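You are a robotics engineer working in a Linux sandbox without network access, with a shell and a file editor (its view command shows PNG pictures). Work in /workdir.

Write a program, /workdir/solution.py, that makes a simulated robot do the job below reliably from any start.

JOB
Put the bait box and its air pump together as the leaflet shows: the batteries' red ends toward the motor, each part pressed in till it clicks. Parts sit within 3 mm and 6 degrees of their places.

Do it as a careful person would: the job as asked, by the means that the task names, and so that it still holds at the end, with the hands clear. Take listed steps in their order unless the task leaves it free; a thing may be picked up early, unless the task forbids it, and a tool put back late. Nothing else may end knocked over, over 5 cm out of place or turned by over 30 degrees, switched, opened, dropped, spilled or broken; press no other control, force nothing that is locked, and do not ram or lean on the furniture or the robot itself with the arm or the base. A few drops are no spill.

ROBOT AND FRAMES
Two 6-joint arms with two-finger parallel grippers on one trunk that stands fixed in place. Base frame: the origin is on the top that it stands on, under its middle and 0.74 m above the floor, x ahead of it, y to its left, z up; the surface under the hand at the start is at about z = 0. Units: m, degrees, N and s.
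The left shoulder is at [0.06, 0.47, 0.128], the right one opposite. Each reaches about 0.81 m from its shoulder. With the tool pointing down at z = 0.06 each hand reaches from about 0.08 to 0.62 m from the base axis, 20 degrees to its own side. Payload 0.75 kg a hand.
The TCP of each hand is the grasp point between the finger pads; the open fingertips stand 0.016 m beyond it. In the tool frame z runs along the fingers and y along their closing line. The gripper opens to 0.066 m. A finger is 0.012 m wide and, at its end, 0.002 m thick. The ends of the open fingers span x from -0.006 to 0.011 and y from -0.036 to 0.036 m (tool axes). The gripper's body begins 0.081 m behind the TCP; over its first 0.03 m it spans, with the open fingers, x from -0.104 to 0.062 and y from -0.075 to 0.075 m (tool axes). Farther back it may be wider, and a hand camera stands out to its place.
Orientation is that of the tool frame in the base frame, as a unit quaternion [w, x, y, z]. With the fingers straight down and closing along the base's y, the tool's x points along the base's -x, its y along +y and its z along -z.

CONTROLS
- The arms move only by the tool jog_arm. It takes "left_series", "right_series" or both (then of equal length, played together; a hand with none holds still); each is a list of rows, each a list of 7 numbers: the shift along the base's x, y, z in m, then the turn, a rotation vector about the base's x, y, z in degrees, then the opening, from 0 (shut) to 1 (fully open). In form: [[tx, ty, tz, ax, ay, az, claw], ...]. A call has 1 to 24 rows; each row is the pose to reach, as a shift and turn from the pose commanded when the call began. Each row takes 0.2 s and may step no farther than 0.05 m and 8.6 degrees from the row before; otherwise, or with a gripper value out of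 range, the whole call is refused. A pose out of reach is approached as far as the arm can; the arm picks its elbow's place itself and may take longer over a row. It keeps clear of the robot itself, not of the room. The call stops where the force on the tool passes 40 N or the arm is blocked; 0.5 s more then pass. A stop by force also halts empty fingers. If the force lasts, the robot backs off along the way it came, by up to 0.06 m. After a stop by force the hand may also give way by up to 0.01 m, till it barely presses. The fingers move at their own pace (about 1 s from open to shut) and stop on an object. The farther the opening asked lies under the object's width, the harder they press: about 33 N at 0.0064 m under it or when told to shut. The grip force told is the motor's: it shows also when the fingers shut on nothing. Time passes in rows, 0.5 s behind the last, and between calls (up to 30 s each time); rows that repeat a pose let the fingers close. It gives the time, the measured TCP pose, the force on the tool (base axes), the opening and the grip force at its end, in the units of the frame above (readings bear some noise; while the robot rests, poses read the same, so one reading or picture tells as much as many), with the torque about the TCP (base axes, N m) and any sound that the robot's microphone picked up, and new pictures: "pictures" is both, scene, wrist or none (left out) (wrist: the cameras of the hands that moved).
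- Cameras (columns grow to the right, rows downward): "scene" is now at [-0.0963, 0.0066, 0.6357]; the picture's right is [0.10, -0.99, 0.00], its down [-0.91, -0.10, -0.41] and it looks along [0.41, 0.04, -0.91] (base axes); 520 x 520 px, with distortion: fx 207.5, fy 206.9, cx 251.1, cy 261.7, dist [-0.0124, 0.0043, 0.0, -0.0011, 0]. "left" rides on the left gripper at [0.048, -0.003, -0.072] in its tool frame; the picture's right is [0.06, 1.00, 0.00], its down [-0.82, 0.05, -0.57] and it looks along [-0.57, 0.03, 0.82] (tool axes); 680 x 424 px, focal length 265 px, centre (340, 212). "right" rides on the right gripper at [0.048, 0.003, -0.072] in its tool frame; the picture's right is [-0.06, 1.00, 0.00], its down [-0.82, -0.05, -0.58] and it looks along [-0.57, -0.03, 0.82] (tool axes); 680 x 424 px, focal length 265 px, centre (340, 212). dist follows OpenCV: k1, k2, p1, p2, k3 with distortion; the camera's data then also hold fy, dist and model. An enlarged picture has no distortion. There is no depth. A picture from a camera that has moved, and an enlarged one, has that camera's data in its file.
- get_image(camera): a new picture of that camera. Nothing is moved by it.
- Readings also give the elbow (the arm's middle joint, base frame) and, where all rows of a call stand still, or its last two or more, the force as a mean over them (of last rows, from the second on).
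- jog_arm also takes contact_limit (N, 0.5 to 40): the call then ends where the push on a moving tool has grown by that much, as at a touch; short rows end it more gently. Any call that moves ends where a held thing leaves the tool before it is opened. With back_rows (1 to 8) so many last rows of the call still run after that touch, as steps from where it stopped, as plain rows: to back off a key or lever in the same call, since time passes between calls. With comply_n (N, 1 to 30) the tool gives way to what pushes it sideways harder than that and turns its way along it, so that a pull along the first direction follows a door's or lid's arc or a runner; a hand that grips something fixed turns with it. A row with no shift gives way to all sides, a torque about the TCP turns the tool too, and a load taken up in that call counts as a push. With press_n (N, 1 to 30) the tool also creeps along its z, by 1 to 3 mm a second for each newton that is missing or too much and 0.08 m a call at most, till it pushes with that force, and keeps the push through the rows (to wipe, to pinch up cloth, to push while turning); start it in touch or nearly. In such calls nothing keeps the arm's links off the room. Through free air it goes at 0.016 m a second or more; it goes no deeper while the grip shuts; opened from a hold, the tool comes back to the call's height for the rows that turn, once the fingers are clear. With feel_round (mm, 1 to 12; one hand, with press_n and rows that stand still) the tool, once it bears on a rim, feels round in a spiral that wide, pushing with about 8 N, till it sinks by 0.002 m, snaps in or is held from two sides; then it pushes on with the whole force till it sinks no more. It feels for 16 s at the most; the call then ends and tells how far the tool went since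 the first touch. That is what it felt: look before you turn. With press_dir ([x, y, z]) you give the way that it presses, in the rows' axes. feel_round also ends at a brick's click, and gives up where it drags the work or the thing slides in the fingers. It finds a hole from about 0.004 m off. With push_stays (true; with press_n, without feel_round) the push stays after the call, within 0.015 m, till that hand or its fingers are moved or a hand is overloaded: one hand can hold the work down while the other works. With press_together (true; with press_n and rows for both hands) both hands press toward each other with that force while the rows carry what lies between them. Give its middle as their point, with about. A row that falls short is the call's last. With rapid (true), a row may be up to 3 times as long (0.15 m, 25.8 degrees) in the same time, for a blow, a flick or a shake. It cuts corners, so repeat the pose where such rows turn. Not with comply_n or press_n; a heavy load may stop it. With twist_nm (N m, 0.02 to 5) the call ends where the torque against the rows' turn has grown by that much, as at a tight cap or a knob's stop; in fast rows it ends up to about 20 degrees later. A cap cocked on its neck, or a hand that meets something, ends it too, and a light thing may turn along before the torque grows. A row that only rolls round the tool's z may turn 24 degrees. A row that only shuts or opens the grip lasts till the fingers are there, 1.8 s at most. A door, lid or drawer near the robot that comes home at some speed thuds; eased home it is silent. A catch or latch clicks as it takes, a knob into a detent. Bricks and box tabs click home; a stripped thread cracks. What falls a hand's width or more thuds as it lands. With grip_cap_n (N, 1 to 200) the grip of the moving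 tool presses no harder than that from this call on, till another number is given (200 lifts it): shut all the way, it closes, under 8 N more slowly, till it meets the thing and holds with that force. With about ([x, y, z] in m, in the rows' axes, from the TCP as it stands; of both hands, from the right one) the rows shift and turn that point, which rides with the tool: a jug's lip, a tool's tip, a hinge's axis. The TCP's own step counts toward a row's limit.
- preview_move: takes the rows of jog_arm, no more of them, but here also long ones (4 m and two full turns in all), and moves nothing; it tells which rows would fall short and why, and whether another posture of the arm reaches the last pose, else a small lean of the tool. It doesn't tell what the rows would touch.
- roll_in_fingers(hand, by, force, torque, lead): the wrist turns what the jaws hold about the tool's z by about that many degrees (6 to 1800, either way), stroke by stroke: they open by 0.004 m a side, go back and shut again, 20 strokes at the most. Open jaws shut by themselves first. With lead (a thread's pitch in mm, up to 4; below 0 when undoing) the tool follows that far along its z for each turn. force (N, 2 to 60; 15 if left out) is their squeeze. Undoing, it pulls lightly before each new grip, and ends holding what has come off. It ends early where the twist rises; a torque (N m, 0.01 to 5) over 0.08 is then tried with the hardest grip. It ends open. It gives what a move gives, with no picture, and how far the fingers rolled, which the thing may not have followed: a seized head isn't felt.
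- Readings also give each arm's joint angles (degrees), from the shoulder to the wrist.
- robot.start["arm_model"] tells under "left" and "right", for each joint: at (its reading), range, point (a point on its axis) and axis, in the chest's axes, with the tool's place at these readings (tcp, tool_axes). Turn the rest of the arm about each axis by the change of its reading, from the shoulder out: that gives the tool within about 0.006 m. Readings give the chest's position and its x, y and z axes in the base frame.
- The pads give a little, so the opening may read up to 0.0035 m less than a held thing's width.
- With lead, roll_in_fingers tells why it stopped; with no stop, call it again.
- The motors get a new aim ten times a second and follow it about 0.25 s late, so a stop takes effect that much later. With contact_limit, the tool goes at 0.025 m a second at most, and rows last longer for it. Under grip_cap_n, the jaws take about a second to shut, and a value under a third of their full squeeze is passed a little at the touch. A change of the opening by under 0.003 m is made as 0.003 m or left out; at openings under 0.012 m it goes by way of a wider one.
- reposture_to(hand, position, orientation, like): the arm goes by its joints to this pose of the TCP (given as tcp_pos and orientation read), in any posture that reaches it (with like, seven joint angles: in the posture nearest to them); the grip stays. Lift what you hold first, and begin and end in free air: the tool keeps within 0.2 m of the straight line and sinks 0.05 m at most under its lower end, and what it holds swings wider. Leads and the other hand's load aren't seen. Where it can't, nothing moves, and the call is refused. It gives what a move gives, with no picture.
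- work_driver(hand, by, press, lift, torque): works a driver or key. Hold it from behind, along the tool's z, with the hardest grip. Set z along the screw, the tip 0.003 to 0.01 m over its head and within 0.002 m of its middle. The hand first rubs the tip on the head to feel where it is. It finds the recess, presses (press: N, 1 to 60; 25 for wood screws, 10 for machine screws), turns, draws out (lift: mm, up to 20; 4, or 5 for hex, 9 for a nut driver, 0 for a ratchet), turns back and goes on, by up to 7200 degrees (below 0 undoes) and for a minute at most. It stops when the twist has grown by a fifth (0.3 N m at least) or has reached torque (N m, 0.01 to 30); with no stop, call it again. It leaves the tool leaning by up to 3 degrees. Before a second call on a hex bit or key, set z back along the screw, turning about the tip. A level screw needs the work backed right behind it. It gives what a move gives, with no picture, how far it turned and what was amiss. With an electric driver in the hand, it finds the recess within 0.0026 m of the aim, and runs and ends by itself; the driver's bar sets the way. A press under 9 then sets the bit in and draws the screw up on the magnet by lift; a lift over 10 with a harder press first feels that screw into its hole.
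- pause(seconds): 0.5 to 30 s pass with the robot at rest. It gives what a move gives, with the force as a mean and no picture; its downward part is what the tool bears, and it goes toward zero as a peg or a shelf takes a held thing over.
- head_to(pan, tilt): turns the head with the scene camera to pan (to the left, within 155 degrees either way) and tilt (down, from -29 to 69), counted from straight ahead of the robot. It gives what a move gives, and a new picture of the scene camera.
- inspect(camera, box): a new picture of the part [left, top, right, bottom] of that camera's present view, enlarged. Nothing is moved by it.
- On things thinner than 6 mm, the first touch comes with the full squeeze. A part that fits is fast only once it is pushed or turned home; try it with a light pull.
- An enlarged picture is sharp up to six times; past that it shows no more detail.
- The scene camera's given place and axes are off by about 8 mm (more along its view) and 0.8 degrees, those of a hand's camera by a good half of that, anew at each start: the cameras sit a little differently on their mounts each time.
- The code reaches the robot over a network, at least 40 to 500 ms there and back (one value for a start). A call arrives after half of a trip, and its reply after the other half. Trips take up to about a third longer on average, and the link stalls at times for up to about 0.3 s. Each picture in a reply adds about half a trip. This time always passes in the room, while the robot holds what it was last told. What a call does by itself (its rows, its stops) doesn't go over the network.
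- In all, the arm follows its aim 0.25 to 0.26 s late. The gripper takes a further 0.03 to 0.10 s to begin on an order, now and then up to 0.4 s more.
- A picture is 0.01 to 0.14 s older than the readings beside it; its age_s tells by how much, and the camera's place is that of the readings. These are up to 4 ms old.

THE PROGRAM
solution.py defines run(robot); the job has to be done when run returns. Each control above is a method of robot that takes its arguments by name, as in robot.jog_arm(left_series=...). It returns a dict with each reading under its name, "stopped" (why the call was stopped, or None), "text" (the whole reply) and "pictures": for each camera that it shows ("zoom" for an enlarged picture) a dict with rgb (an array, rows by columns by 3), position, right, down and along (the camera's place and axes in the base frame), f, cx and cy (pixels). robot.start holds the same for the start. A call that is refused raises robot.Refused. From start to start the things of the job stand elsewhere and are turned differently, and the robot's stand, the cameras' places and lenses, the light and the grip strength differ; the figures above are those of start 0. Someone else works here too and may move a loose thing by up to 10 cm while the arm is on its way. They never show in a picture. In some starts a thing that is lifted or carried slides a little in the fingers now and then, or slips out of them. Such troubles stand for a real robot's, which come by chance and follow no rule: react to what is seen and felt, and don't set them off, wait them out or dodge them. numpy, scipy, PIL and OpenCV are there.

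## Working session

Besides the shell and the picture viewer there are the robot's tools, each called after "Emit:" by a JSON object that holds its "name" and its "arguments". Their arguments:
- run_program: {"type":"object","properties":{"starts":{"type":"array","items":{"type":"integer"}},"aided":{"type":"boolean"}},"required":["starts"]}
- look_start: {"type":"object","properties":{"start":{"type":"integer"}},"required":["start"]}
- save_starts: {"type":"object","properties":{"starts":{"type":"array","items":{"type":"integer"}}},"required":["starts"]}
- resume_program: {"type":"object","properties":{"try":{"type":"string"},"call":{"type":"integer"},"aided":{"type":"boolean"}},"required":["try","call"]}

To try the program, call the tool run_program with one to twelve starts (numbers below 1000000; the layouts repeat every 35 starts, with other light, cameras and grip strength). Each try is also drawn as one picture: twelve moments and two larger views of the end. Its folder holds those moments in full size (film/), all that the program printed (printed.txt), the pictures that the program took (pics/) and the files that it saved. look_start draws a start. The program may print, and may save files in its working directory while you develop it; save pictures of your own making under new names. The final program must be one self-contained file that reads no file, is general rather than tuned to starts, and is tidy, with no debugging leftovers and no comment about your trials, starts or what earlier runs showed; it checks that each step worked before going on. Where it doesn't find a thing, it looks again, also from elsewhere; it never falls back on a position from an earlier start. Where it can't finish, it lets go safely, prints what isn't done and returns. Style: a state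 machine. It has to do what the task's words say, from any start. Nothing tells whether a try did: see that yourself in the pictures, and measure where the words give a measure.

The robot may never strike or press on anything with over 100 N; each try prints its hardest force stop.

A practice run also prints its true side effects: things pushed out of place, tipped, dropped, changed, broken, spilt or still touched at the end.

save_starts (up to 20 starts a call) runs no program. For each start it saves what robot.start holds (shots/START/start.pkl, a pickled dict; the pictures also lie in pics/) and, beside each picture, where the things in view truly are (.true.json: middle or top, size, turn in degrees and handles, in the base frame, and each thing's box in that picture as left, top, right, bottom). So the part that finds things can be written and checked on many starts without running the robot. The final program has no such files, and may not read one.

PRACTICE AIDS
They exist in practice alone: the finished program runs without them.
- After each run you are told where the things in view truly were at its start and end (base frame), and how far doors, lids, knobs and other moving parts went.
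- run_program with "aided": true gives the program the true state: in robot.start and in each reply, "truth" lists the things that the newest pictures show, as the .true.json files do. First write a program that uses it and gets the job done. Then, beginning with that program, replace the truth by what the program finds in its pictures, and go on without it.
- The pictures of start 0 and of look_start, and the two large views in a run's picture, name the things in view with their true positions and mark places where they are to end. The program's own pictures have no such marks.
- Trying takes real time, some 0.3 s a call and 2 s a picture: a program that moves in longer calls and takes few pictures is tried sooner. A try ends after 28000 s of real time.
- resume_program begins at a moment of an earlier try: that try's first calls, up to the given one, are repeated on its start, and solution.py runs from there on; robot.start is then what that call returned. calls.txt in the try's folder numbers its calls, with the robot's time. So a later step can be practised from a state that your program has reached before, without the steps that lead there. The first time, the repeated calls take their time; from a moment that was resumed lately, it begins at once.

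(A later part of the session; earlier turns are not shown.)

```bash
cd /workdir && cat src/e_kin.py src/h_find.py ex/hook.py
```

```text
# ---------------------------------------------------------------- what is believed about poses

class Belief:
    """One Kalman filter over all links: the arms' errors, the cameras' mounts and the poses of the things."""

    def __init__(self):
        self.links, self.covariance = [], np.zeros((0, 0))

    def enrol(self, link):
        self.links.append(link)
        self.covariance = np.pad(self.covariance, (0, 6))
        return slice(len(self.covariance) - 6, len(self.covariance))

    def correct(self, slopes, prior, step, evidence):
        """Take in a fit that began with this prior and moved by this step."""
        gain = self.covariance @ slopes.T @ prior
        self.covariance -= gain @ (np.linalg.inv(prior) - np.linalg.inv(prior + evidence)) @ gain.T
        self.covariance = (self.covariance + self.covariance.T) / 2
        for link in self.links:
            error = gain[link.rows] @ step
            link.place = link.place @ pose(error[:3], turn(error[3:]))


class Link:
    """A frame that hangs at an uncertain place on its parent and may move on from there in a known way."""

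    def __init__(self, belief, parent, place, covariance):
        self.belief, self.motion, self.pivot = belief, pose(), np.zeros(3)
        self.rows = belief.enrol(self)
        self.hang(parent, place, covariance)

    def hang(self, parent, place, covariance):
        """Forget the old place; the covariance is given in the parent's axes."""
        self.parent, self.place = parent, place
        self.fade(0.0)
        self.loosen(covariance)

    def fade(self, memory):
        self.belief.covariance[self.rows] *= memory
        self.belief.covariance[:, self.rows] *= memory

    def loosen(self, covariance):
        """Allow for more shift, and for more turn about the pivot."""
        axes = np.kron(np.eye(2), self.place[:3, :3].T)
        axes[:3, 3:] = np.cross(self.pivot, self.place[:3, :3]).T
        self.belief.covariance[self.rows, self.rows] += axes @ covariance @ axes.T

    @property
    def origin(self):
        return self.parent.frame @ self.place if self.parent else self.place

    @property
    def frame(self):
        return self.origin @ self.motion

    def slopes(self, pivot):
        """How a point that rides on the link shifts, and the link turns, with each error of the belief."""
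        result = self.parent.slopes(pivot) if self.parent else np.zeros((6, len(self.belief.covariance)))
        origin = self.origin
        axes = origin[:3, :3]
        result[:, self.rows] = np.block([[axes, np.cross(axes.T, pivot - origin[:3, 3]).T], [0 * axes, axes]])
        return result


class Camera(Link):
    colour_cast = 0


class Thing(Link):
    """A part or an obstacle. Its parent is a hand, the part that it sits in, or None on the table."""

    def __init__(self, belief, name):
        super().__init__(belief, None, pose(), spread(0, 0))
        self.name, self.found, self.doubted = name, False, False
        self.seat, self.seated = None, False

    @property
    def root(self):
        """The thing on the table or in a hand that this one rides on, or the thing itself."""
        return self.parent.root if isinstance(self.parent, Thing) else self

    def put(self, parent, frame, covariance):
        self.hang(parent, inverse(parent.frame) @ frame if parent else frame, covariance)

    @property
    def body(self):
        return Body(self.name, SHAPES[self.name], self.frame)


# ---------------------------------------------------------------- arm kinematics

DOWN = np.diag([-1.0, 1.0, -1.0])


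def pointing(yaw, pitch=0.0):
    """Tool axes: fingers down, then leaned by pitch about the closing line, then turned by yaw."""
    return turn(yaw * Z) @ turn(-pitch * Y) @ DOWN


def chain(places, angles):
    """The frames of an arm's six links, the last of which is the tool's."""
    steps = [place @ pose(axes=turn(axis * angle)) for place, axis, angle in zip(places, Kinematics.AXES, angles)]
    return list(itertools.accumulate(steps, np.matmul))


class Kinematics:
    """The ideal arm: swing, shoulder, elbow, forearm roll, wrist pitch and spin, sized by the robot's own model."""
    AXES = (Z, Y, Y, Z, Y, Z)

    def __init__(self, model, chest):
        joints = [0, 1, 3, 4, 5, 6]
        shoulder, elbow, wrist = np.array(model['point'])[[1, 3, 5]]
        self.shoulder = shoulder + chest
        self.upper, self.fore, self.hand = norm(np.diff([shoulder, elbow, wrist, model['tcp']], axis=0))
        outward = np.cross(model['axis'][1], Z)
        crank = np.arctan2((elbow - shoulder) @ outward, (elbow - shoulder)[2]) - model['at'][1] * DEG
        self.limits = np.radians(model['range'])[joints] + crank * np.c_[[0, 1, -1, 0, 0, 0]]
        self.places = [pose(self.shoulder), pose(), pose(self.upper * Z), pose(self.fore * Z), pose(), pose(self.hand * Z)]

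    def tool(self, angles):
        return chain(self.places, angles)[-1]

    def levers(self, angles):
        """How fast the tool rises as each joint turns."""
        links = chain(self.places, angles)
        return np.array([np.cross(link[:3, :3] @ axis, links[-1][:3, 3] - link[:3, 3])[2] for link, axis in zip(links, self.AXES)])

    def solve(self, tools):
        """Joint angles for tool poses, elbow up and wrist unflipped, and the reach that the arm has to spare."""
        fingers, closing = tools[..., :3, 2], tools[..., :3, 1]
        wrist = tools[..., :3, 3] - self.hand * fingers - self.shoulder
        swing, flat, span = np.arctan2(wrist[..., 1], wrist[..., 0]), norm(wrist[..., :2]), norm(wrist)
        lift = np.arccos(np.clip((self.upper ** 2 + span ** 2 - self.fore ** 2) / (2 * self.upper * span), -1, 1))
        bend = np.arccos(np.clip((span ** 2 - self.upper ** 2 - self.fore ** 2) / (2 * self.upper * self.fore), -1, 1))
        upper = np.arctan2(flat, wrist[..., 2]) - lift
        across = np.stack([-np.sin(swing), np.cos(swing), 0 * swing], -1)
        along = np.stack([np.sin(upper + bend) * np.cos(swing), np.sin(upper + bend) * np.sin(swing),
                          np.cos(upper + bend)], -1)
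        hinge = unit(np.cross(along, fingers))
        roll = np.arctan2((np.cross(across, hinge) * along).sum(-1), (across * hinge).sum(-1))
        spin = np.arctan2((np.cross(hinge, closing) * fingers).sum(-1), (hinge * closing).sum(-1))
        pitch = np.arccos(np.clip((along * fingers).sum(-1), -1, 1))
        return np.stack([swing, upper, bend, roll, pitch, spin], -1), self.upper + self.fore - span

    def forearm(self, tools):
        """Where the elbow and the wrist are at these tool poses."""
        swing, upper = np.moveaxis(self.solve(tools)[0][..., :2], -1, 0)
        way = np.stack([np.sin(upper) * np.cos(swing), np.sin(upper) * np.sin(swing), np.cos(upper)], -1)
        return self.shoulder + self.upper * way, tools[..., :3, 3] - self.hand * tools[..., :3, 2]


# ---------------------------------------------------------------- finding things by colour and shape

LEVELS = {PALE: (0.6, 1.2, 1.8), DARK: (1.2,)}
ROUGHLY = spread((6 * MM, 6 * MM, 8 * MM), (1 * DEG, 1 * DEG, 8 * DEG))


def bulk(body):
    return max(body.solids, key=lambda solid: solid.half.prod())


class Search:
    """Looks for a group of bodies in a view by sliding drawings of it over the patches of its main colour.

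    The bodies are given in the frame of the first; the rests are the poses it may have, but for its place on the table.
    """

    def __init__(self, view, bodies, rests, others):
        self.view, self.bodies, self.rests, self.others = view, bodies, rests, others
        self.main = bulk(bodies[0])
        self.height = carry(rests[0], self.main.frame[:3, 3])[2]
        self.stride = int(np.clip(np.median(self.main.half) * view.focal / max(view.eye[2], 0.15) / 14, 2, 6))
        self.pixels = view.grid(self.stride)
        self.logs = view.logs[self.pixels[..., 1], self.pixels[..., 0]]
        self.free = self.unexplained()

    def unexplained(self):
        """Where in the picture no known thing could hide the bodies or be taken for them."""
        view, key = self.view, self.main.colour
        rays = view.rays(self.pixels)
        depth, colour = (a.reshape(rays.shape[:2]) for a in cast([*self.others, *view.robot], view.eye, rays.reshape(-1, 3)))
        above = view.eye[2] + np.minimum(depth, 9) * rays[..., 2] > self.height + self.main.half.min()
        taken = np.isin(colour, [key, ROBOT] if key in VIVID else [PALE, DARK, ROBOT]) | (above & (colour != NOTHING))
        taken = cv2.dilate(np.uint8(taken), None, iterations=1 if key in VIVID else 12 // self.stride)
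        return view.over_table(self.pixels, self.height * (key in VIVID)) & (taken == 0)

    def maps(self, level):
        """For each telling colour of the bodies: 1 where it shows, -1 where it doesn't, 0 where that is unknown."""
        levels = {solid.colour: 0 for body in self.bodies for solid in body.solids if solid.colour in VIVID}
        levels[self.main.colour] = level
        return {colour: np.float32(np.sign(tint(self.logs, colour) - least) * self.free) for colour, least in levels.items()}

    def patches(self, shown):
        """The middles and the bounds of the largest patches."""
        closed = cv2.morphologyEx(np.uint8(shown > 0), cv2.MORPH_CLOSE, None)
        stats, middles = (table[1:] for table in cv2.connectedComponentsWithStats(closed)[2:])
        depths = self.view.project(self.view.at_height(middles * self.stride, self.height))[1]
        areas = stats[:, 4] * (self.stride * depths / self.view.focal) ** 2
        return [(middles[k] * self.stride, (stats[k, :2], stats[k, :2] + stats[k, 2:4])) for k in np.argsort(-areas)[:4]
                if areas[k] > 0.8 * np.sort(self.main.half)[1:].prod() and stats[k, 4] > 20]

    def slide(self, frame, pixel, maps, bounds):
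        """Draw the bodies at a pixel and slide the drawing over a patch; gives the best score and its pixel."""
        bodies = [body.at(self.placed(frame, pixel) @ body.frame) for body in self.bodies]
        outline = self.view.project(np.vstack([body.shell(1) for body in bodies]))[0] / self.stride
        first, last = np.floor(outline.min(0)).astype(int) - 4, np.ceil(outline.max(0)).astype(int) + 5
        if (last - first).max() > 250:
            return -1, pixel
        rays = self.view.rays(self.view.grid(self.stride, first, last))
        drawn = cast(bodies, self.view.eye, rays.reshape(-1, 3))[1].reshape(rays.shape[:2])
        ring = cv2.dilate(np.uint8(drawn == self.main.colour), None, iterations=3) & (drawn == NOTHING)
        corner, end = bounds[0] - (last - first), bounds[1] + (last - first)

        def overlap(image, drawing):
            part = cv2.warpAffine(np.float32(image), np.c_[np.eye(2), -corner], tuple(map(int, end - corner)))
            return cv2.matchTemplate(part, np.float32(drawing), cv2.TM_CCORR)

        def mean(total, drawing):
            return total / np.maximum(overlap(self.free, drawing), drawing.sum() / 2 + 1)

        within = sum(overlap(shown, drawn == colour) for colour, shown in maps.items())
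        scores = (mean(within, np.isin(drawn, list(maps))) - mean(overlap(maps[self.main.colour], ring), ring)) / 2
        _, score, _, place = cv2.minMaxLoc(scores)
        return score, pixel + (corner + place - first) * self.stride

    def placed(self, frame, pixel):
        centre = carry(frame, self.main.frame[:3, 3])
        return shifted(frame, self.view.at_height(pixel, centre[2]) - centre)

    def sightings(self):
        """The likeliest poses with their scores, best first."""
        result = []
        for maps in map(self.maps, LEVELS.get(self.main.colour, (0,))):
            for middle, bounds in self.patches(maps[self.main.colour]):
                trials = [(0, middle, rest) for rest in self.rests]
                for count in (12, 6, 4):
                    trials = [(*self.slide(rest, pixel, maps, bounds), rest) for _, pixel, rest in trials]
                    trials = sorted(trials, key=lambda trial: -trial[0])[:count]
                result += [(score, self.placed(rest, pixel)) for score, pixel, rest in trials]
        return sorted(result, key=lambda sighting: -sighting[0])[:16]

    def best(self, share):
        """The resting pose whose outline fits best, or None if too small a share of it fits."""
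        best, merit, ranked = None, 0, self.sightings()
        least = 0.08 if self.main.colour in VIVID else 0.18
        for score, frame in ranked:
            if score > max(0.65 * share, ranked[0][0] - 0.15):
                first, *riders = [body.at(frame @ body.frame) for body in self.bodies]
                result = fit([first], frame, np.linalg.inv(ROUGHLY), [self.view], self.others + riders)
                if result.share > share and result.length > least and result.share + score > merit:
                    pixel = self.view.project(carry(result.frame, self.main.frame[:3, 3]))[0]
                    best = self.placed(pose(axes=turn(difference(result.frame, frame)[5] * Z)) @ frame, pixel)
                    merit = result.share + score
        return best


# ===== development hooks
import pickle, time, builtins, traceback
np.set_printoptions(precision=2, suppress=True, linewidth=220)
U = np.r_[[MM] * 3, [DEG] * 3]
NAMES = {'bait box': 'box', 'bait box lid': 'lid', 'air pump': 'pump', 'battery': 'battery', 'battery cover': 'cover', 'air pipe': 'pipe', 'hatch plug': 'plug'}
DEV = dict(n=0, calls=0, truth=None, notes=[])
def log(*a):
    with open('log.txt', 'a') as f: builtins.print(*a, file=f)
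def print(*a):
    log(*a); builtins.print(*a)
def rest(name, t):
    c = np.array(t['centre']); R = turn(t['yaw'] * DEG * Z)
    if name == 'pump': R = R @ turn(90 * DEG * X); return pose(c - R @ [0, 0, 0.0275], R)
    if name == 'battery': return pose(c, R)
    if name == 'pipe': R = R @ turn(-3 * DEG * X); return pose(c - R @ [0, 0.0325, 0.07], R)
    return pose(c * [1, 1, 0], R)
def overlay(view, bodies, others=()):
    im = view.rgb.copy()
    for b in bodies:
        e = visible_edges(view, [b], [o for o in [*bodies, *others] if o is not b])
        if len(e.points) == 0: continue
        pix, out, sc = e.projected(); off, s = e.candidates(5)
        ok = ((np.abs(off) < 2.2 * np.hypot(.5, .2 * MM * sc)[:, None]) & (s > .15)).any(1)
        for p, k in zip(pix, ok): cv2.circle(im, tuple(np.rint(p * 8).astype(int)), 8, (0, 255, 255) if k else (255, 0, 255), -1, cv2.LINE_AA, 3)
    return im
_fit = fit
def fit(bodies, frame, prior, *a, **k):
    r = _fit(bodies, frame, prior, *a, **k); d = difference(r.frame, frame)
    DEV['fit'] = '%.2f/%d d%.1f,%.1f x%d' % (r.share, r.length / MM, norm(d[:3]) / MM, norm(d[3:]) / DEG, d @ prior @ d); return r
_measure = Rig.measure
def measure(self, link, body, *a, **k):
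    r = _measure(self, link, body, *a, **k)
    if r is not None: DEV['notes'].append('%s%s %s' % ('' if r else 'NO-', body.name[:4], DEV['fit']))
    return r
Rig.measure = measure
def dump(self, view):
    DEV['n'] += 1; view.frame = view.camera.frame
    cam = next((a.side for a in self.rig.arms if a.camera is view.camera), 'scene')
    log('  look %d %s:' % (DEV['n'], cam), '; '.join(DEV['notes'])); DEV['notes'] = []
    shown = [t for t in self.things if t.root.found]
    cv2.imwrite('o%03d.jpg' % DEV['n'], overlay(view, [t.body for t in shown], FIXTURES)[..., ::-1], [1, 88])
    pickle.dump(dict(rgb=cv2.imencode('.png', view.rgb)[1], focal=view.focal, centre=view.centre, frame=view.frame, masked=cv2.imencode('.png', view.masked)[1], cam=cam, things=[(t.name, t.frame) for t in shown],
                     tools={a.side: (a.tool.frame, a.read('grip_width')) for a in self.rig.arms}, robot=[(b.name, b.frame) for b in view.robot], truth=DEV['truth']), open('o%03d.pkl' % DEV['n'], 'wb'))
_study = Cell.study
def study(self, view, *a, **k):
    fits = _study(self, view, *a, **k); dump(self, view); return fits
Cell.study = study
_call = Rig.call
def call(self, control, **arguments):
    reply = _call(self, control, **arguments); DEV['calls'] += 1
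    if reply.get('truth'): DEV['truth'] = reply['truth']
    extra = {k: v for k, v in reply.items() if k not in self.robot.start and k not in ('truth',) and 'allow a turn' not in k and 'mean force' not in k}
    opts = {k: v for k, v in arguments.items() if not k.endswith('_series') and k not in ('camera', 'box')}
    if control == 'jog_arm' and (extra or reply['stopped'] or opts):
        side = 'left' if 'left_series' in arguments else 'right'
        log('  call %d t%.0f' % (DEV['calls'], reply['clock']), {k: np.round(v, 2).tolist() for k, v in opts.items()}, 'stopped:', reply['stopped'], extra, 'F', reply[side + '_force'], 'w', reply[side + '_grip_width'])
    return reply
Rig.call = call
_settle = Arm.settle
def settle(self, goal, *a, **k):
    n = DEV['calls']; e0 = difference(self.tool.frame, goal) / U; r = _settle(self, goal, *a, **k)
    log('  settle', DEV['calls'] - n, e0.round(1), '->', (difference(self.tool.frame, goal) / U).round(1)); return r
Arm.settle = settle
_drive = Arm.drive
def drive(self, postures, push=None):
    r = _drive(self, postures, push)
    if DEV.get('sink') is not None: log('    push', None if push is None else round(push, 1), (difference(self.tool.frame, DEV['sink']) / U).round(1), self.read('force'), self.read('grip_width'))
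    return r
Arm.drive = drive
_sink = Arm.sink
def sink(self, goal, *a, **k):
    DEV['sink'] = goal
    try: return _sink(self, goal, *a, **k)
    finally: DEV['sink'] = None
Arm.sink = sink
def show_truth():
    log('  TRUTH', '; '.join('%s %s y%d t%d' % (t['name'], np.round(np.array(t['centre']) / MM).astype(int), t['yaw'], t['tilt']) for t in DEV['truth'] or [] if t['name'] in NAMES))

def fmt(f): return '%s/%s' % (np.round(f[:3, 3] / MM).astype(int), np.round(turn_vector(f[:3, :3]) / DEG).astype(int))
_locate = Cell.locate
def locate(self, thing, view, *a, **k):
    t0 = time.time(); r = _locate(self, thing, view, *a, **k)
    log('  locate', thing.name, thing.found and fmt(thing.frame), '%.1fs' % (time.time() - t0)); 
    if thing.found or thing.name in DEV.setdefault('once', set()): dump(self, view)
    if thing.found: DEV.setdefault('once', set()).add(thing.name)
    return r
Cell.locate = locate
_refit = Cell.refit
def refit(self, part, view):
    f = part.frame; r = _refit(self, part, view); log('  refit', part.name, r, (difference(part.frame, f) / U).round(1)); dump(self, view); DEV['story'].append('refit' + '-+'[bool(r)]); return r
Cell.refit = refit
DEV['story'] = []
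_watch = Job.watch
def watch(self, *a, **k):
    r = _watch(self, *a, **k); s, t = misfit(self.part, self.target)
    log('  misfit', (s / MM).round(1), (t / DEG).round(1), 'in hand', (difference(inverse(self.part.place), self.hold.frame) / U).round(1), 'w', self.arm.read('grip_width')); return r
Job.watch = watch
def wrap(name):
    method = getattr(Job, name)
    def wrapped(self):
        what = self.part.name if self.part else ''
        log('==', name.upper(), what, self.arm.side if self.arm else '', 'call', DEV['calls'], 't %.0f' % self.rig.readings['clock'], 'dodge', self.dodge / MM if name == 'insert' else '')
        if name == 'take':
            log('  hold', HOLDS[what].index(self.hold), 'from', fmt(self.part.frame), 'to', fmt(self.goal), 'seat' if self.part.seat is not None else 'table')
            DEV['story'].append('| %s(%s%d)' % (what, self.arm.side[0], HOLDS[what].index(self.hold)))
        elif name not in ('choose', 'carry', 'check', 'survey'): DEV['story'].append(name)
        try: state = method(self)
        except Trouble as e:
            log('  TROUBLE', e); DEV['story'].append('!%s!' % str(e)[:70]); raise
        if name == 'check':
            s, t = misfit(self.part, self.target); log('  checked', self.part.seated, self.rig.clicks > self.clicks, (s / MM).round(1), (t / DEG).round(1))
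        if name in ('check', 'set_down', 'search', 'survey'): show_truth()
        return state
    setattr(Job, name, wrapped)
for _state in State:
    if _state is not State.DONE: wrap(_state.name.lower())
def run(robot):
    job = Job(robot)
    try: job.run()
    except Exception: print(traceback.format_exc()[-1500:])
    print(' '.join(DEV['story']), 'calls', DEV['calls'])
```

```bash
cd /workdir && cat src/a_geom.py src/b_shape.py src/c_parts.py
```

```text
"""Assemble the aerated bait box: lid, pump, batteries, cover, air pipe, hatch plug."""
import itertools
from collections import Counter
from dataclasses import dataclass, field
from enum import Enum

import cv2
import numpy as np
from scipy.spatial.transform import Rotation

MM = 0.001
DEG = np.pi / 180
X, Y, Z = np.eye(3)


# ---------------------------------------------------------------- rigid motions

def turn(vector):
    """Rotation matrix of a rotation vector in radians."""
    return cv2.Rodrigues(np.asarray(vector, float))[0]


def turn_vector(matrix):
    return Rotation.from_matrix(matrix).as_rotvec()


def pose(position=(0, 0, 0), axes=None):
    result = np.eye(4)
    result[:3, 3] = position
    if axes is not None:
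        result[:3, :3] = axes
    return result


def inverse(frame):
    return pose(-frame[:3, :3].T @ frame[:3, 3], frame[:3, :3].T)


def carry(frame, points):
    return np.asarray(points, float) @ frame[:3, :3].T + frame[:3, 3]


def shifted(frame, shift):
    return pose(frame[:3, 3] + shift, frame[:3, :3])


def nudged(frame, step):
    """The frame shifted by step[:3] and turned about its own origin by step[3:]."""
    return pose(frame[:3, 3] + step[:3], turn(step[3:]) @ frame[:3, :3])


def difference(frame, origin):
    """The step that nudges origin onto frame."""
    return np.r_[frame[:3, 3] - origin[:3, 3], turn_vector(frame[:3, :3] @ origin[:3, :3].T)]


def line(first, last, shift, angle):
    """Frames from after the first up to the last, no farther apart than a shift and an angle."""
    step = difference(last, first)
    count = int(max(norm(step[:3]) / shift, norm(step[3:]) / angle)) + 1
    return [nudged(first, step * (k + 1) / count) for k in range(count)]


def turned(frames, yaws=range(0, 360, 15)):
    """Each of the frames turned about the vertical by each of the angles, in degrees."""
    return [pose(axes=turn(yaw * DEG * Z)) @ frame for frame in frames for yaw in yaws]


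def norm(vector):
    return np.linalg.norm(vector, axis=-1)


def unit(vector):
    return vector / np.maximum(norm(vector), 1e-12)[..., None]


def spread(shift, rotation):
    """Covariance of a pose from its standard deviations along and about the axes."""
    return np.diag(np.r_[np.broadcast_to(shift, 3), np.broadcast_to(rotation, 3)] ** 2.0)

# ---------------------------------------------------------------- solids and their outlines

GREEN, YELLOW, RED, BLUE, PALE, DARK, WOOD, OTHER, ROBOT = range(9)
NOTHING = -1
VIVID = (GREEN, YELLOW, RED, BLUE)
ALONG_X, ALONG_Y = turn(90 * DEG * Y), turn(-90 * DEG * X)


class Solid:
    """An upright prism on a rounded rectangle, which covers boxes and cylinders; given in mm."""

    def __init__(self, colour, centre, size, corner=0.0, bevel=0.0, axes=None, holes=(), traced=True):
        self.colour, self.holes, self.traced = colour, holes, traced
        self.frame = pose(np.array(centre, float) * MM, axes)
        self.half = np.array(size, float) * MM / 2
        self.bevel = bevel * MM
        self.corner = max(corner, bevel) * MM
        self.radius = norm(self.half)
        self.planes = self.bounding_planes()

    def bounding_planes(self):
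        angles = np.arange(0, 360, 15 if self.corner > 5 * MM else 45 if self.corner > MM else 90) * DEG
        ring = np.c_[np.cos(angles), np.sin(angles), 0 * angles]
        normals = np.vstack([ring, Z, -Z] + ([unit(ring + Z), unit(ring - Z)] if self.bevel > MM else []))
        core = self.half - [self.corner, self.corner, self.bevel]
        reach = np.abs(normals) @ core + norm(normals[:, :2]) * (self.corner - self.bevel) + self.bevel
        normals = normals @ self.frame[:3, :3].T
        return normals, reach + normals @ self.frame[:3, 3]

    def span(self, eye, rays):
        """The distances at which rays from the eye enter and leave the solid's hull."""
        normals, reach = self.planes
        rate = rays @ normals.T
        rate[np.abs(rate) < 1e-9] = 1e-9
        meet = (reach - normals @ eye) / rate
        return np.where(rate < 0, meet, -np.inf).max(1), np.where(rate > 0, meet, np.inf).min(1)

    def hit(self, eye, rays):
        """The distance along each ray to the solid's surface."""
        offset = self.frame[:3, 3] - eye
        near = offset @ offset - (rays @ offset) ** 2 < self.radius ** 2
        result = np.full(len(rays), np.inf)
        if near.any():
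            enter, leave = self.span(eye, rays[near])
            for hole in self.holes:
                first, last = hole.span(eye, rays[near])
                enter = np.where((first <= enter) & (enter < last), last, enter)
            result[near] = np.where((enter < leave) & (enter > 0), enter, np.inf)
        return result

    def distance(self, points):
        """Signed distance of points from the solid's hull."""
        local = np.abs(carry(inverse(self.frame), points))
        plan = local[:, :2] - self.half[:2] + self.corner
        side = norm(np.maximum(plan, 0)) + np.minimum(plan.max(1), 0) - self.corner
        both = np.c_[side, local[:, 2] - self.half[2]]
        return norm(np.maximum(both, 0)) + np.minimum(both.max(1), 0)

    def shell(self, step):
        """Points spread over the faces of the solid's bounding box."""
        ticks = [np.linspace(-half, half, int(np.ceil(2 * half / step)) + 1) for half in self.half]
        grid = np.array(list(itertools.product(*ticks)))
        return carry(self.frame, grid[(np.abs(grid) > self.half - 1e-6).any(1)])

    def profile(self, step):
        """Evenly spaced points round the rounded rectangle, with their outward normals."""
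        core = self.half[:2] - self.corner
        points, normals = [], []
        for k, signs in enumerate([(1, 1), (-1, 1), (-1, -1), (1, -1)]):
            centre, before = core * signs, core * (signs[1], -signs[0])
            count = int(round(norm(centre - before) / step))
            share = (np.arange(count)[:, None] + 0.5) / max(count, 1)
            facing = np.array([np.cos(k * np.pi / 2), np.sin(k * np.pi / 2)])
            points.append(before + share * (centre - before) + self.corner * facing)
            normals.append(np.tile(facing, (count, 1)))
            count = int(round(self.corner * np.pi / 2 / step))
            angles = (k + (np.arange(count) + 0.5) / max(count, 1)) * np.pi / 2
            normals.append(np.c_[np.cos(angles), np.sin(angles)])
            points.append(centre + self.corner * normals[-1])
        points, normals = np.vstack(points), np.vstack(normals)
        return np.c_[points, 0 * points[:, 0]], np.c_[normals, 0 * points[:, 0]]

    def outline(self, eye, step, hollow=False):
        """Points of the silhouette seen from the eye, with the normals that point off the material."""
        eye = carry(inverse(self.frame), eye)
        rim, side = self.profile(step)
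        side = -side if hollow else side
        points, normals = [], []
        for cap in (Z, -Z):
            spine = rim - self.bevel * side + cap * (self.half[2] - self.bevel)
            sight = eye - spine
            to_side, to_cap = (sight * side).sum(1), sight @ cap
            edge = to_side * to_cap < 0
            normals.append(unit(np.abs(to_cap[edge, None]) * side[edge] + np.abs(to_side[edge, None]) * cap))
            points.append(spine[edge] + self.bevel * normals[-1])
        count = 0 if hollow else int(round(2 * (self.half[2] - self.bevel) / step))
        heights = ((np.arange(count) + 0.5) / max(count, 1) * 2 - 1) * (self.half[2] - self.bevel)
        for signs, way in itertools.product(itertools.product((1, -1), repeat=2), (1, -1)):
            centre = (self.half[:2] - self.corner) * signs
            sight = eye[:2] - centre
            if count and norm(sight) > self.corner:
                angle = np.arctan2(sight[1], sight[0]) + way * np.arccos(self.corner / norm(sight))
                normal = np.array([np.cos(angle), np.sin(angle), 0])
                if (normal[:2] * signs >= 0).all():
                    points.append(np.r_[centre, 0] + self.corner * normal + heights[:, None] * Z)
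                    normals.append(np.tile(normal, (count, 1)))
        return carry(self.frame, np.vstack(points)), np.vstack(normals) @ self.frame[:3, :3].T


def block(colour, xs, ys, zs, **rest):
    spans = np.array([xs, ys, zs], float)
    return Solid(colour, spans.mean(1), np.abs(spans[:, 1] - spans[:, 0]), **rest)


def post(colour, x, y, zs, diameter, **rest):
    return Solid(colour, (x, y, np.mean(zs)), (diameter, diameter, zs[1] - zs[0]), diameter / 2, **rest)


def roller(colour, xs, diameter, **rest):
    return Solid(colour, (np.mean(xs), 0, 0), (diameter, diameter, xs[1] - xs[0]), diameter / 2, axes=ALONG_X, **rest)


@dataclass(eq=False)
class Body:
    """A shape, which is a list of solids, at a pose."""
    name: str
    solids: list
    frame: np.ndarray = field(default_factory=pose)

    def at(self, frame):
        return Body(self.name, self.solids, frame)

    def outline(self, eye, step):
        eye = carry(inverse(self.frame), eye)
        pieces = [(*piece.outline(eye, step, piece is not solid), solid.colour)
                  for solid in self.solids if solid.traced for piece in (solid, *solid.holes) if piece.traced]
        points, normals = (np.vstack([piece[k] for piece in pieces]) for k in (0, 1))
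        colours = np.concatenate([np.full(len(piece[0]), piece[2]) for piece in pieces])
        return carry(self.frame, points), normals @ self.frame[:3, :3].T, colours

    def distance(self, points):
        local = carry(inverse(self.frame), points)
        return np.min([solid.distance(local) for solid in self.solids], axis=0)

    def shell(self, step=0.014):
        return carry(self.frame, np.vstack([solid.shell(step) for solid in self.solids]))


def cast(bodies, eye, rays):
    """Distance and colour of what each ray from the eye meets first."""
    depth, colour = np.full(len(rays), np.inf), np.full(len(rays), NOTHING)
    for body in bodies:
        origin, local = carry(inverse(body.frame), eye), rays @ body.frame[:3, :3]
        for solid in body.solids:
            hit = solid.hit(origin, local)
            colour[hit < depth] = solid.colour
            depth = np.minimum(depth, hit)
    return depth, colour


# ---------------------------------------------------------------- the parts, in mm

def cradle(x, wings):
    """A black end wall of a battery bay with its low side walls."""
    return [block(DARK, (x - 1.5, x + 1.5), (-16, 16), (10, 30)),
            *(block(DARK, np.add(wings, x), (side * 13.6, side * 16), (10, 24)) for side in (1, -1))]


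SHAPES = {
    'box': [block(PALE, (-100, 100), (-70, 70), (0, 84), corner=14, bevel=4)],
    'lid': [block(GREEN, (-101, 101), (-71, 71), (7, 14), corner=13,
                  holes=(post(GREEN, -52, -26, (6.99, 14.01), 45), post(GREEN, 61, -28, (6.99, 14.01), 23))),
            block(GREEN, (4, 16), (-40, 2), (11, 38), bevel=3)],
    'pump': [block(YELLOW, (-82, 82), (-20, 20), (0, 10), bevel=2),
             block(YELLOW, (40, 82), (-20, 20), (10, 44), bevel=4),
             post(OTHER, 61, 0, (44, 55), 6, traced=False),
             *cradle(-77, (0, 9.5)), *cradle(-22, (-9.5, 9.5)), *cradle(33, (-9.5, 0))],
    'battery': [roller(OTHER, (-25, -23.4), 25), roller(BLUE, (-23.4, 10.6), 26), roller(RED, (10.6, 21.7), 26),
                roller(OTHER, (21.7, 23), 25), roller(OTHER, (23, 25), 7, traced=False)],
    'cover': [block(DARK, (-60, 60), (-20, 20), (0, 33.5), bevel=0.8)],
    'plug': [post(RED, 0, 0, (0, 8), 42, bevel=0.6), post(RED, 0, 0, (8, 11), 54, bevel=0.6),
             post(RED, 0, 0, (11, 29), 21.5, bevel=0.6)],
    'pipe': [block(PALE, (-7, 7), (-7, 73), (126, 140), bevel=3), post(PALE, 0, 0, (50, 126), 6),
             post(PALE, 0, 66, (112, 126), 14), post(DARK, 0, 0, (0, 25), 16, traced=False)],
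    'stand': [block(WOOD, (-120, 20), (-45, 45), (0, 14)), block(WOOD, (-20, 20), (-20, 20), (0, 50))],
    'leaflet': [Solid(PALE, (0, 70, 133), (420, 4, 302), axes=turn(-28 * DEG * X))],
}

HAND = [block(ROBOT, (-22, 26), (-75, 75), (-112, -76)), block(ROBOT, (-104, -22), (-22, 22), (-135, -81)),
        block(ROBOT, (26, 62), (-10, 10), (-92, -62)), block(ROBOT, (-32, 32), (-32, 32), (-215, -112))]
FIXTURES = [Body('pole', [post(ROBOT, 0, 0, (0, 50), 100), Solid(ROBOT, (-85, 0, 210), (64, 64, 440), axes=turn(-22 * DEG * Y))]),
            *(Body('mount', [post(ROBOT, 45, y, (0, 12), 240), post(ROBOT, 60, y, (12, 170), 200)]) for y in (470, -470))]


class Finger:
    """The outline that one fingertip shows to its own hand's camera."""
    traced, holes, colour = True, (), DARK
    CORNERS = np.array([[-17.8, 4.5, -30], [-1.4, 0, 16], [8.4, 0, 16], [8.4, 1.9, 16], [14.7, 14.5, -14]]) * MM
    HULLS = (np.array([[-1.4, 0, 16], [8.4, 0, 16], [-1.4, 2, 16], [8.4, 2, 16], [-26, 6, -52], [-26, 26, -52],
                       [21, 5, -40], [21, 25, -40]]) * MM,
             np.array([[x, y, z] for x, z in ((20, -37), (27, -47), (30, -54), (27, -61), (10, -60))
                       for y in (5, 26.5)]) * MM)

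    def __init__(self, side, opening):
        self.corners, *self.hulls = [(points + opening / 2 * Y) * (1, side, 1) for points in (self.CORNERS, *self.HULLS)]

    def outline(self, eye, step, hollow=False):
        points, normals = [], []
        for first, last in (self.corners[:2], self.corners[1:3], self.corners[3:]):
            share = np.linspace(0.08, 0.92, int(norm(last - first) / step))[:, None]
            points.append(first + share * (last - first))
            normal = unit(np.cross(last - first, points[-1] - eye))
            normals.append(normal * np.sign(normal @ (first - self.corners.mean(0)))[:, None])
        return np.vstack(points), np.vstack(normals)

    def hit(self, eye, rays):
        return np.full(len(rays), np.inf)

    def shell(self):
        tip, root = self.hulls[0][:4], self.hulls[0][[4, 6, 5, 7]]
        return np.vstack([tip + share * (root - tip) for share in np.linspace(0, 1.2, 10)])
```

```bash
cd /workdir && cat src/d_vision.py
```

```text
# ---------------------------------------------------------------- pictures

TABLE_COLOUR = np.array([5.22, 5.01, 4.71])
WORK_AREA = np.array([[-0.06, -0.54], [0.75, 0.63]])


def soft(value):
    return 0.5 + 0.5 * np.tanh(value)


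def tint(logs, colour):
    """How far log RGB values lean to a colour; about zero on the colour's border, one well inside it."""
    red, blue = logs[..., 0] - logs[..., 1], logs[..., 2] - logs[..., 1]
    light = logs.max(-1)
    if colour == GREEN:
        return np.minimum((-red - 0.06) / 0.12, (0.04 - blue) / 0.08)
    if colour == YELLOW:
        return np.minimum((-blue - 1.3 * red - 0.27) / 0.2, (red + 0.12) / 0.08)
    if colour == RED:
        return (red + 0.8 * blue - 0.2) / 0.18
    if colour == BLUE:
        return np.minimum((blue - red - 0.25) / 0.25, (blue - 0.06) / 0.12)
    if colour == WOOD:
        return np.min([(red - blue - 0.28) / 0.12, (red - 0.02) / 0.08, -tint(logs, RED), -tint(logs, YELLOW)], 0)
    if colour == PALE:
        return np.min([(0.35 - np.abs(red - blue)) / 0.14, (red + 0.12) / 0.05, (light - 4.3) / 0.3], 0)
    return (5.3 - light) / 0.4 - np.maximum(light - logs.min(-1) - 0.2, 0) / 0.16 - np.maximum(-red - 0.1, 0) / 0.1


def camera_frame(picture):
    """The camera's pose as read, with x to the right, y down and z along the view."""
    axes = np.c_[picture['right'], picture['down'], picture['along']]
    return pose(picture['position'], Rotation.from_matrix(axes).as_matrix())


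class View:
    """A picture, and the link that stands for its pinhole camera."""

    def __init__(self, picture, camera):
        self.rgb, self.focal = picture['rgb'], picture['f']
        self.centre = np.array([picture['cx'], picture['cy']]) - 0.5
        self.camera, self.frame = camera, camera.frame
        self.logs = np.log(cv2.GaussianBlur(self.rgb.astype(np.float32), (0, 0), 0.6) + 10) - camera.colour_cast
        self.size = np.array(self.rgb.shape[1::-1])
        self.robot = []
        self.masked = np.zeros(self.rgb.shape[:2], np.uint8)

    @property
    def eye(self):
        return self.frame[:3, 3]

    def project(self, points):
        local = carry(inverse(self.frame), points)
        depth = np.maximum(local[..., 2], 0.005)
        return local[..., :2] / depth[..., None] * self.focal + self.centre, depth

    def rays(self, pixels):
        flat = (np.asarray(pixels, float) - self.centre) / self.focal
        return unit(np.concatenate([flat, np.ones_like(flat[..., :1])], -1)) @ self.frame[:3, :3].T

    def at_height(self, pixels, height):
        rays = self.rays(pixels)
        return self.eye + rays * ((height - self.eye[2]) / np.minimum(rays[..., 2:], -1e-3))

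    def grid(self, stride, first=(0, 0), last=None):
        """Pixels a stride apart, from a first cell of the grid to a last one."""
        last = self.size // stride if last is None else last
        return np.stack(np.meshgrid(*map(np.arange, first, last)), -1) * stride

    def over_table(self, pixels, height=0.0):
        spots = self.at_height(pixels, height)[..., :2]
        return self.shows(pixels) & ((spots > WORK_AREA[0]) & (spots < WORK_AREA[1])).all(-1)

    def balance(self):
        """Learn the camera's brightness and colour cast from the wood of the table."""
        pixels = self.grid(4)
        pixels = pixels[self.over_table(pixels) & (self.rays(pixels)[..., 2] < -0.6)]
        logs = self.logs[pixels[:, 1], pixels[:, 0]]
        wood = logs[logs[:, 0] - logs[:, 2] > 0.28]
        if len(wood) > 200:
            cast = (np.median(wood, 0) - TABLE_COLOUR).astype(np.float32)
            self.logs, self.camera.colour_cast = self.logs - cast, self.camera.colour_cast + cast

    def mask(self, points):
        """Leave out the part of the picture that the hull of these points covers."""
        hull = cv2.convexHull(np.clip(self.project(points)[0], -9000, 9000).astype(np.int32))
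        cv2.fillConvexPoly(self.masked, hull, 1)
        cv2.polylines(self.masked, [hull], True, 1, 7)

    def shows(self, pixels, margin=4):
        inside = ((pixels >= margin) & (pixels < self.size - margin)).all(-1)
        spots = np.clip(pixels, 0, self.size - 1).astype(int)
        return inside & (self.masked[spots[..., 1], spots[..., 0]] == 0)


@dataclass
class Edges:
    """The visible outline points of some bodies in one view."""
    view: View
    points: np.ndarray
    normals: np.ndarray
    inside: np.ndarray
    outside: np.ndarray
    length: float

    def projected(self):
        """Pixels, outward directions in the picture, and pixels per metre."""
        pixels, depth = self.view.project(self.points)
        local = self.normals @ self.view.frame[:3, :3]
        return pixels, unit(local[:, :2]), self.view.focal / depth

    def slopes(self, pivot):
        """How each point moves along its outward direction, in pixels, when the bodies are nudged about the pivot."""
        pixels, outward, scale = self.projected()
        slant = (outward * (pixels - self.view.centre)).sum(1) / self.view.focal
        gradient = (np.c_[outward, -slant] * scale[:, None]) @ self.view.frame[:3, :3].T
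        return np.c_[gradient, np.cross(self.points - pivot, gradient)]

    def response(self, reach):
        """For each point and each offset within reach: how well an edge there fits the colours expected."""
        pixels, outward, _ = self.projected()
        offsets = np.arange(-reach - 3, reach + 4)
        spots = (pixels[:, None] + offsets[:, None] * outward[:, None]).astype(np.float32)
        along = (outward[:, None, ::-1] * (1, -1)).astype(np.float32)
        logs = np.mean([cv2.remap(self.view.logs, spots + k * along, None, cv2.INTER_LINEAR,
                                  borderMode=cv2.BORDER_REPLICATE) for k in (-1, 0, 1)], 0)
        values = np.exp(logs / 2)
        strength = norm(values[:, 4:-2] - values[:, 2:-4])
        inner, outer = (logs[:, :-6] + logs[:, 1:-5]) / 2, (logs[:, 6:] + logs[:, 5:-1]) / 2
        match = np.zeros_like(strength)
        for colour in np.unique(self.inside):
            rows = self.inside == colour
            own, beyond = tint(inner[rows], colour), tint(outer[rows], colour)
            match[rows] = soft(3 * own + 1) * soft(3 * (own - beyond) - 2) * soft(2 + (colour == DARK) * 2 - 2 * beyond)
        for colour in set(self.outside) & set(VIVID):
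            rows = self.outside == colour
            match[rows] *= 0.15 + 0.85 * soft(2 * tint(outer[rows], colour) + 1.5)
        return strength, match * np.tanh(strength / 0.8) * self.view.shows(spots[:, 3:-3])

    def candidates(self, reach):
        """Offsets and scores of the three best edges near each point."""
        strength, score = self.response(reach)
        before, middle, after = strength[:, :-2], strength[:, 1:-1], strength[:, 2:]
        peaks = np.where((middle >= before) & (middle > after), score[:, 1:-1], 0)
        best = np.argsort(-peaks, axis=1)[:, :3]
        before, middle, after, peaks = (np.take_along_axis(a, best, 1) for a in (before, middle, after, peaks))
        fine = 0.5 * (before - after) / np.minimum(before - 2 * middle + after, -1e-6)
        return best - reach + 1 + np.clip(fine, -0.5, 0.5), peaks


def visible_edges(view, bodies, others):
    """The outline of the bodies where it stands against another colour and nothing hides it."""
    depth = min(max(norm(body.frame[:3, 3] - view.eye), 0.1) for body in bodies)
    step = np.clip(5 * depth / view.focal, 1.2 * MM, 4 * MM)
    points, normals, inside = (np.concatenate(a) for a in zip(*[body.outline(view.eye, step) for body in bodies]))
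    pixels, depth = view.project(points)
    near = view.shows(pixels) & (depth > 0.02)
    points, normals, inside, depth = points[near], normals[near], inside[near], depth[near]
    beside = points + normals * (0.3 * MM + 1.5 * depth / view.focal)[:, None] - view.eye
    met, outside = cast([*bodies, *others, *view.robot], view.eye, unit(beside))
    keep = (met > norm(beside) - 2.5 * MM) & (outside != inside) & ~((outside == ROBOT) & (inside == DARK))
    met, _ = cast([*others, *view.robot], view.eye, unit(points - view.eye))
    keep &= (met > norm(points - view.eye) - 2.5 * MM) & ((inside != OTHER) | np.isin(outside, VIVID))
    keep &= np.isin(inside, VIVID) | (outside != NOTHING) | view.over_table(pixels[near])
    own = cast(bodies, view.eye, unit(points - normals * 0.5 * MM - view.eye))[1]
    keep &= (own == inside) | (own == NOTHING)
    plain = inside == OTHER
    normals[plain], inside[plain], outside[plain] = -normals[plain], outside[plain], OTHER
    return Edges(view, points[keep], normals[keep], inside[keep], outside[keep], step)


# ---------------------------------------------------------------- fitting shapes to pictures

@dataclass
class Fit:
    """A fitted pose, with the share and the length of the visible outline that lie on edges there."""
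    frame: np.ndarray
    evidence: np.ndarray
    share: float
    length: float


def coarse_step(outlines, pivot, covariance, random):
    """Search the prior's range at random for the nudge that lays the outlines on matching edges."""
    spread = np.linalg.cholesky(covariance)
    tables = []
    for edges in outlines:
        slopes = edges.slopes(pivot)
        reach = int(np.clip(2.5 * np.percentile(norm(slopes @ spread), 80), 6, 90))
        tables.append((slopes, reach, edges.response(reach)[1].astype(np.float32)))
    best = np.zeros((1, 6))
    for width in (1.0, 0.5, 0.25, 0.12, 0.06):
        trials = np.vstack([best, best[random.integers(len(best), size=700)] + width * random.normal(size=(700, 6))])
        total = -0.004 * (trials ** 2).sum(1) * sum(len(slopes) for slopes, _, _ in tables)
        for slopes, reach, score in tables:
            blur = max(1.0, width * reach / 8)
            widened = cv2.GaussianBlur(cv2.dilate(score, np.ones((1, 2 * int(blur / 2) + 1), np.uint8)),
                                       (2 * int(3 * blur) + 1, 1), blur)
            offsets = np.rint(trials @ (slopes @ spread).T).astype(int)
            found = widened[np.arange(len(slopes)), np.clip(offsets + reach, 0, 2 * reach)]
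            total += (found * (np.abs(offsets) <= reach)).sum(1)
        best = trials[np.argsort(-total)[:12]]
    return spread @ best[0]


def fit(bodies, frame, prior, views, others=(), search=True):
    """Move bodies that ride on a frame until their outlines lie on the pictures' edges.

    The prior is the information on the frame as given; the evidence returned is that of the pictures alone.
    """
    start, result = frame, Fit(frame, np.zeros((6, 6)), 0.0, 0.0)
    mounts = [inverse(frame) @ body.frame for body in bodies]

    def outlines():
        moved = [body.at(frame @ mount) for body, mount in zip(bodies, mounts)]
        return [edges for edges in (visible_edges(view, moved, others) for view in views) if len(edges.points) > 3]

    random = np.random.default_rng(0)
    for narrowing in (1.0, 0.15) if search else ():
        if seen := outlines():
            frame = nudged(frame, coarse_step(seen, frame[:3, 3], np.linalg.inv(prior) * narrowing, random))
    for reach, widths in ((10, (5, 4, 3, 2)), (6, (3, 2, 1.5, 1)), (4, (1.5, 1, 1, 1))):
        if not (seen := outlines()):
            return result
        slopes = np.vstack([edges.slopes(frame[:3, 3]) for edges in seen])
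        offsets, scores = (np.vstack(a) for a in zip(*[edges.candidates(reach) for edges in seen]))
        noise = np.concatenate([np.hypot(0.5, 0.2 * MM * edges.projected()[2]) for edges in seen])
        lengths = np.concatenate([np.full(len(edges.points), edges.length) for edges in seen])
        step, behind = np.zeros(6), difference(frame, start)
        for width in widths:
            misses = offsets - (slopes @ step)[:, None]
            likely = scores * np.exp(-0.5 * (misses / (1.3 * width * noise[:, None])) ** 2)
            likely /= likely.sum(1, keepdims=True) + 0.15
            weight = likely.sum(1) * lengths / 0.012 / noise ** 2
            evidence = slopes.T @ (slopes * weight[:, None])
            pull = slopes.T @ ((likely * misses).sum(1) * lengths / 0.012 / noise ** 2)
            step += np.linalg.solve(evidence + prior, pull - prior @ (behind + step))
        frame = nudged(frame, step)
        close = ((np.abs(offsets - (slopes @ step)[:, None]) < 2.2 * noise[:, None]) & (scores > 0.15)).any(1)
        result = Fit(frame, evidence, lengths[close].sum() / lengths.sum(), lengths[close].sum())
    return result
```

```bash
cd /workdir && grep -v "^    push" runs/016_start1/log.txt | cut -c1-220 | sed -n '1,200p' | grep -n "==\|refit\|TROUBLE\|hold\|settle\|TRUTH\|call" | head -60; ls runs/016_start1 | head -80 | tr '\n' ' '
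```

```text
1:== SURVEY   call 0 t 0 dodge 
34:  TRUTH bait box [268  50  43] y169 t0; bait box lid [135 281  19] y13 t0; air pump [ 106 -173   20] y136 t90; battery [266 -82  13] y-34 t0; battery [ 336 -116   13] y-77 t0; battery cover [354 352  17] y32 t0; air pipe
35:== CHOOSE   call 21 t 42 dodge 
36:== TAKE box left call 21 t 42 dodge 
37:  hold 15 from [272  56   1]/[  0   0 169] to [300  75   0]/[  0   0 180] table
40:  settle 1 [-0.7 -1.  13.4  0.2 -0.2 -0. ] -> [-0.1  0.  -1.  -0.3 -0.   0.1]
41:  settle 4 [-0.1  0.  19.  -0.3 -0.   0.1] -> [-0.2  0.8  0.8 -0.  -0.1 -0. ]
43:  refit box False [0. 0. 0. 0. 0. 0.]
45:  TROUBLE the box is not seen in the hand
46:== RECOVER box left call 36 t 60 dodge 
47:== CARRY box left call 37 t 62 dodge 
49:  refit box True [-3.9  4.1 -3.2  4.4 36.7 -0.5]
53:== SET_DOWN box left call 41 t 63 dodge 
54:  TROUBLE the left hand met something
55:== RECOVER box left call 44 t 68 dodge 
56:== CARRY box left call 45 t 70 dodge 
58:  refit box True [-1.   5.3 -0.3  3.3 14.  -0.6]
62:== SET_DOWN box left call 49 t 70 dodge 
63:  TROUBLE the left hand met something
64:== RECOVER box left call 50 t 73 dodge 
65:== CARRY box left call 51 t 74 dodge 
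67:  refit box False [0. 0. 0. 0. 0. 0.]
70:  TROUBLE the box is not seen in the hand
71:== RECOVER box left call 55 t 75 dodge 
72:== CARRY box left call 56 t 78 dodge 
74:  refit box False [0. 0. 0. 0. 0. 0.]
77:  TROUBLE the box is not seen in the hand
78:== RECOVER box left call 60 t 79 dodge 
79:== CARRY box left call 61 t 81 dodge 
81:  refit box False [0. 0. 0. 0. 0. 0.]
84:  TROUBLE the box is not seen in the hand
85:== RECOVER box left call 65 t 82 dodge 
86:== CARRY box left call 66 t 84 dodge 
88:  refit box False [0. 0. 0. 0. 0. 0.]
91:  TROUBLE the box is not seen in the hand
92:== RECOVER box left call 70 t 85 dodge 
93:== CARRY box left call 71 t 88 dodge 
95:  refit box False [0. 0. 0. 0. 0. 0.]
98:  TROUBLE the box is not seen in the hand
99:== RECOVER box left call 75 t 89 dodge 
100:== CARRY box left call 76 t 91 dodge 
102:  refit box False [0. 0. 0. 0. 0. 0.]
105:  TROUBLE the box is not seen in the hand
106:== RECOVER box left call 80 t 92 dodge 
107:== CARRY box left call 81 t 94 dodge 
109:  refit box False [0. 0. 0. 0. 0. 0.]
112:  TROUBLE the box is not seen in the hand
113:== RECOVER box left call 85 t 96 dodge 
114:== CARRY box left call 86 t 98 dodge 
116:  refit box False [0. 0. 0. 0. 0. 0.]
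119:  TROUBLE the box is not seen in the hand
120:== RECOVER box left call 90 t 99 dodge 
121:== CARRY box left call 91 t 101 dodge 
123:  refit box False [0. 0. 0. 0. 0. 0.]
126:  TROUBLE the box is not seen in the hand
127:== RECOVER box left call 95 t 102 dodge 
128:== CARRY box left call 96 t 105 dodge 
130:  refit box False [0. 0. 0. 0. 0. 0.]
133:  TROUBLE the box is not seen in the hand
134:== FINISH box left call 100 t 106 dodge 
calls.txt film film.png log.txt o001.jpg o001.pkl o002.jpg o002.pkl o003.jpg o003.pkl o004.jpg o004.pkl o005.jpg o005.pkl o006.jpg o006.pkl o007.jpg o007.pkl o008.jpg o008.pkl o009.jpg o009.pkl o010.jpg o010.pkl o011.jpg o011.pkl o012.jpg o012.pkl o013.jpg o013.pkl o014.jpg o014.pkl o015.jpg o015.pkl o016.jpg o016.pkl o017.jpg o017.pkl o018.jpg o018.pkl o019.jpg o019.pkl o020.jpg o020.pkl o021.jpg o021.pkl o022.jpg o022.pkl o023.jpg o023.pkl o024.jpg o024.pkl o025.jpg o025.pkl o026.jpg o026.pkl o027.jpg o027.pkl o028.jpg o028.pkl o029.jpg o029.pkl o030.jpg o030.pkl o031.jpg o031.pkl o032.jpg o032.pkl o033.jpg o033.pkl o034.jpg o034.pkl o035.jpg o035.pkl o036.jpg o036.pkl o037.jpg o037.pkl o038.jpg o038.pkl 
```

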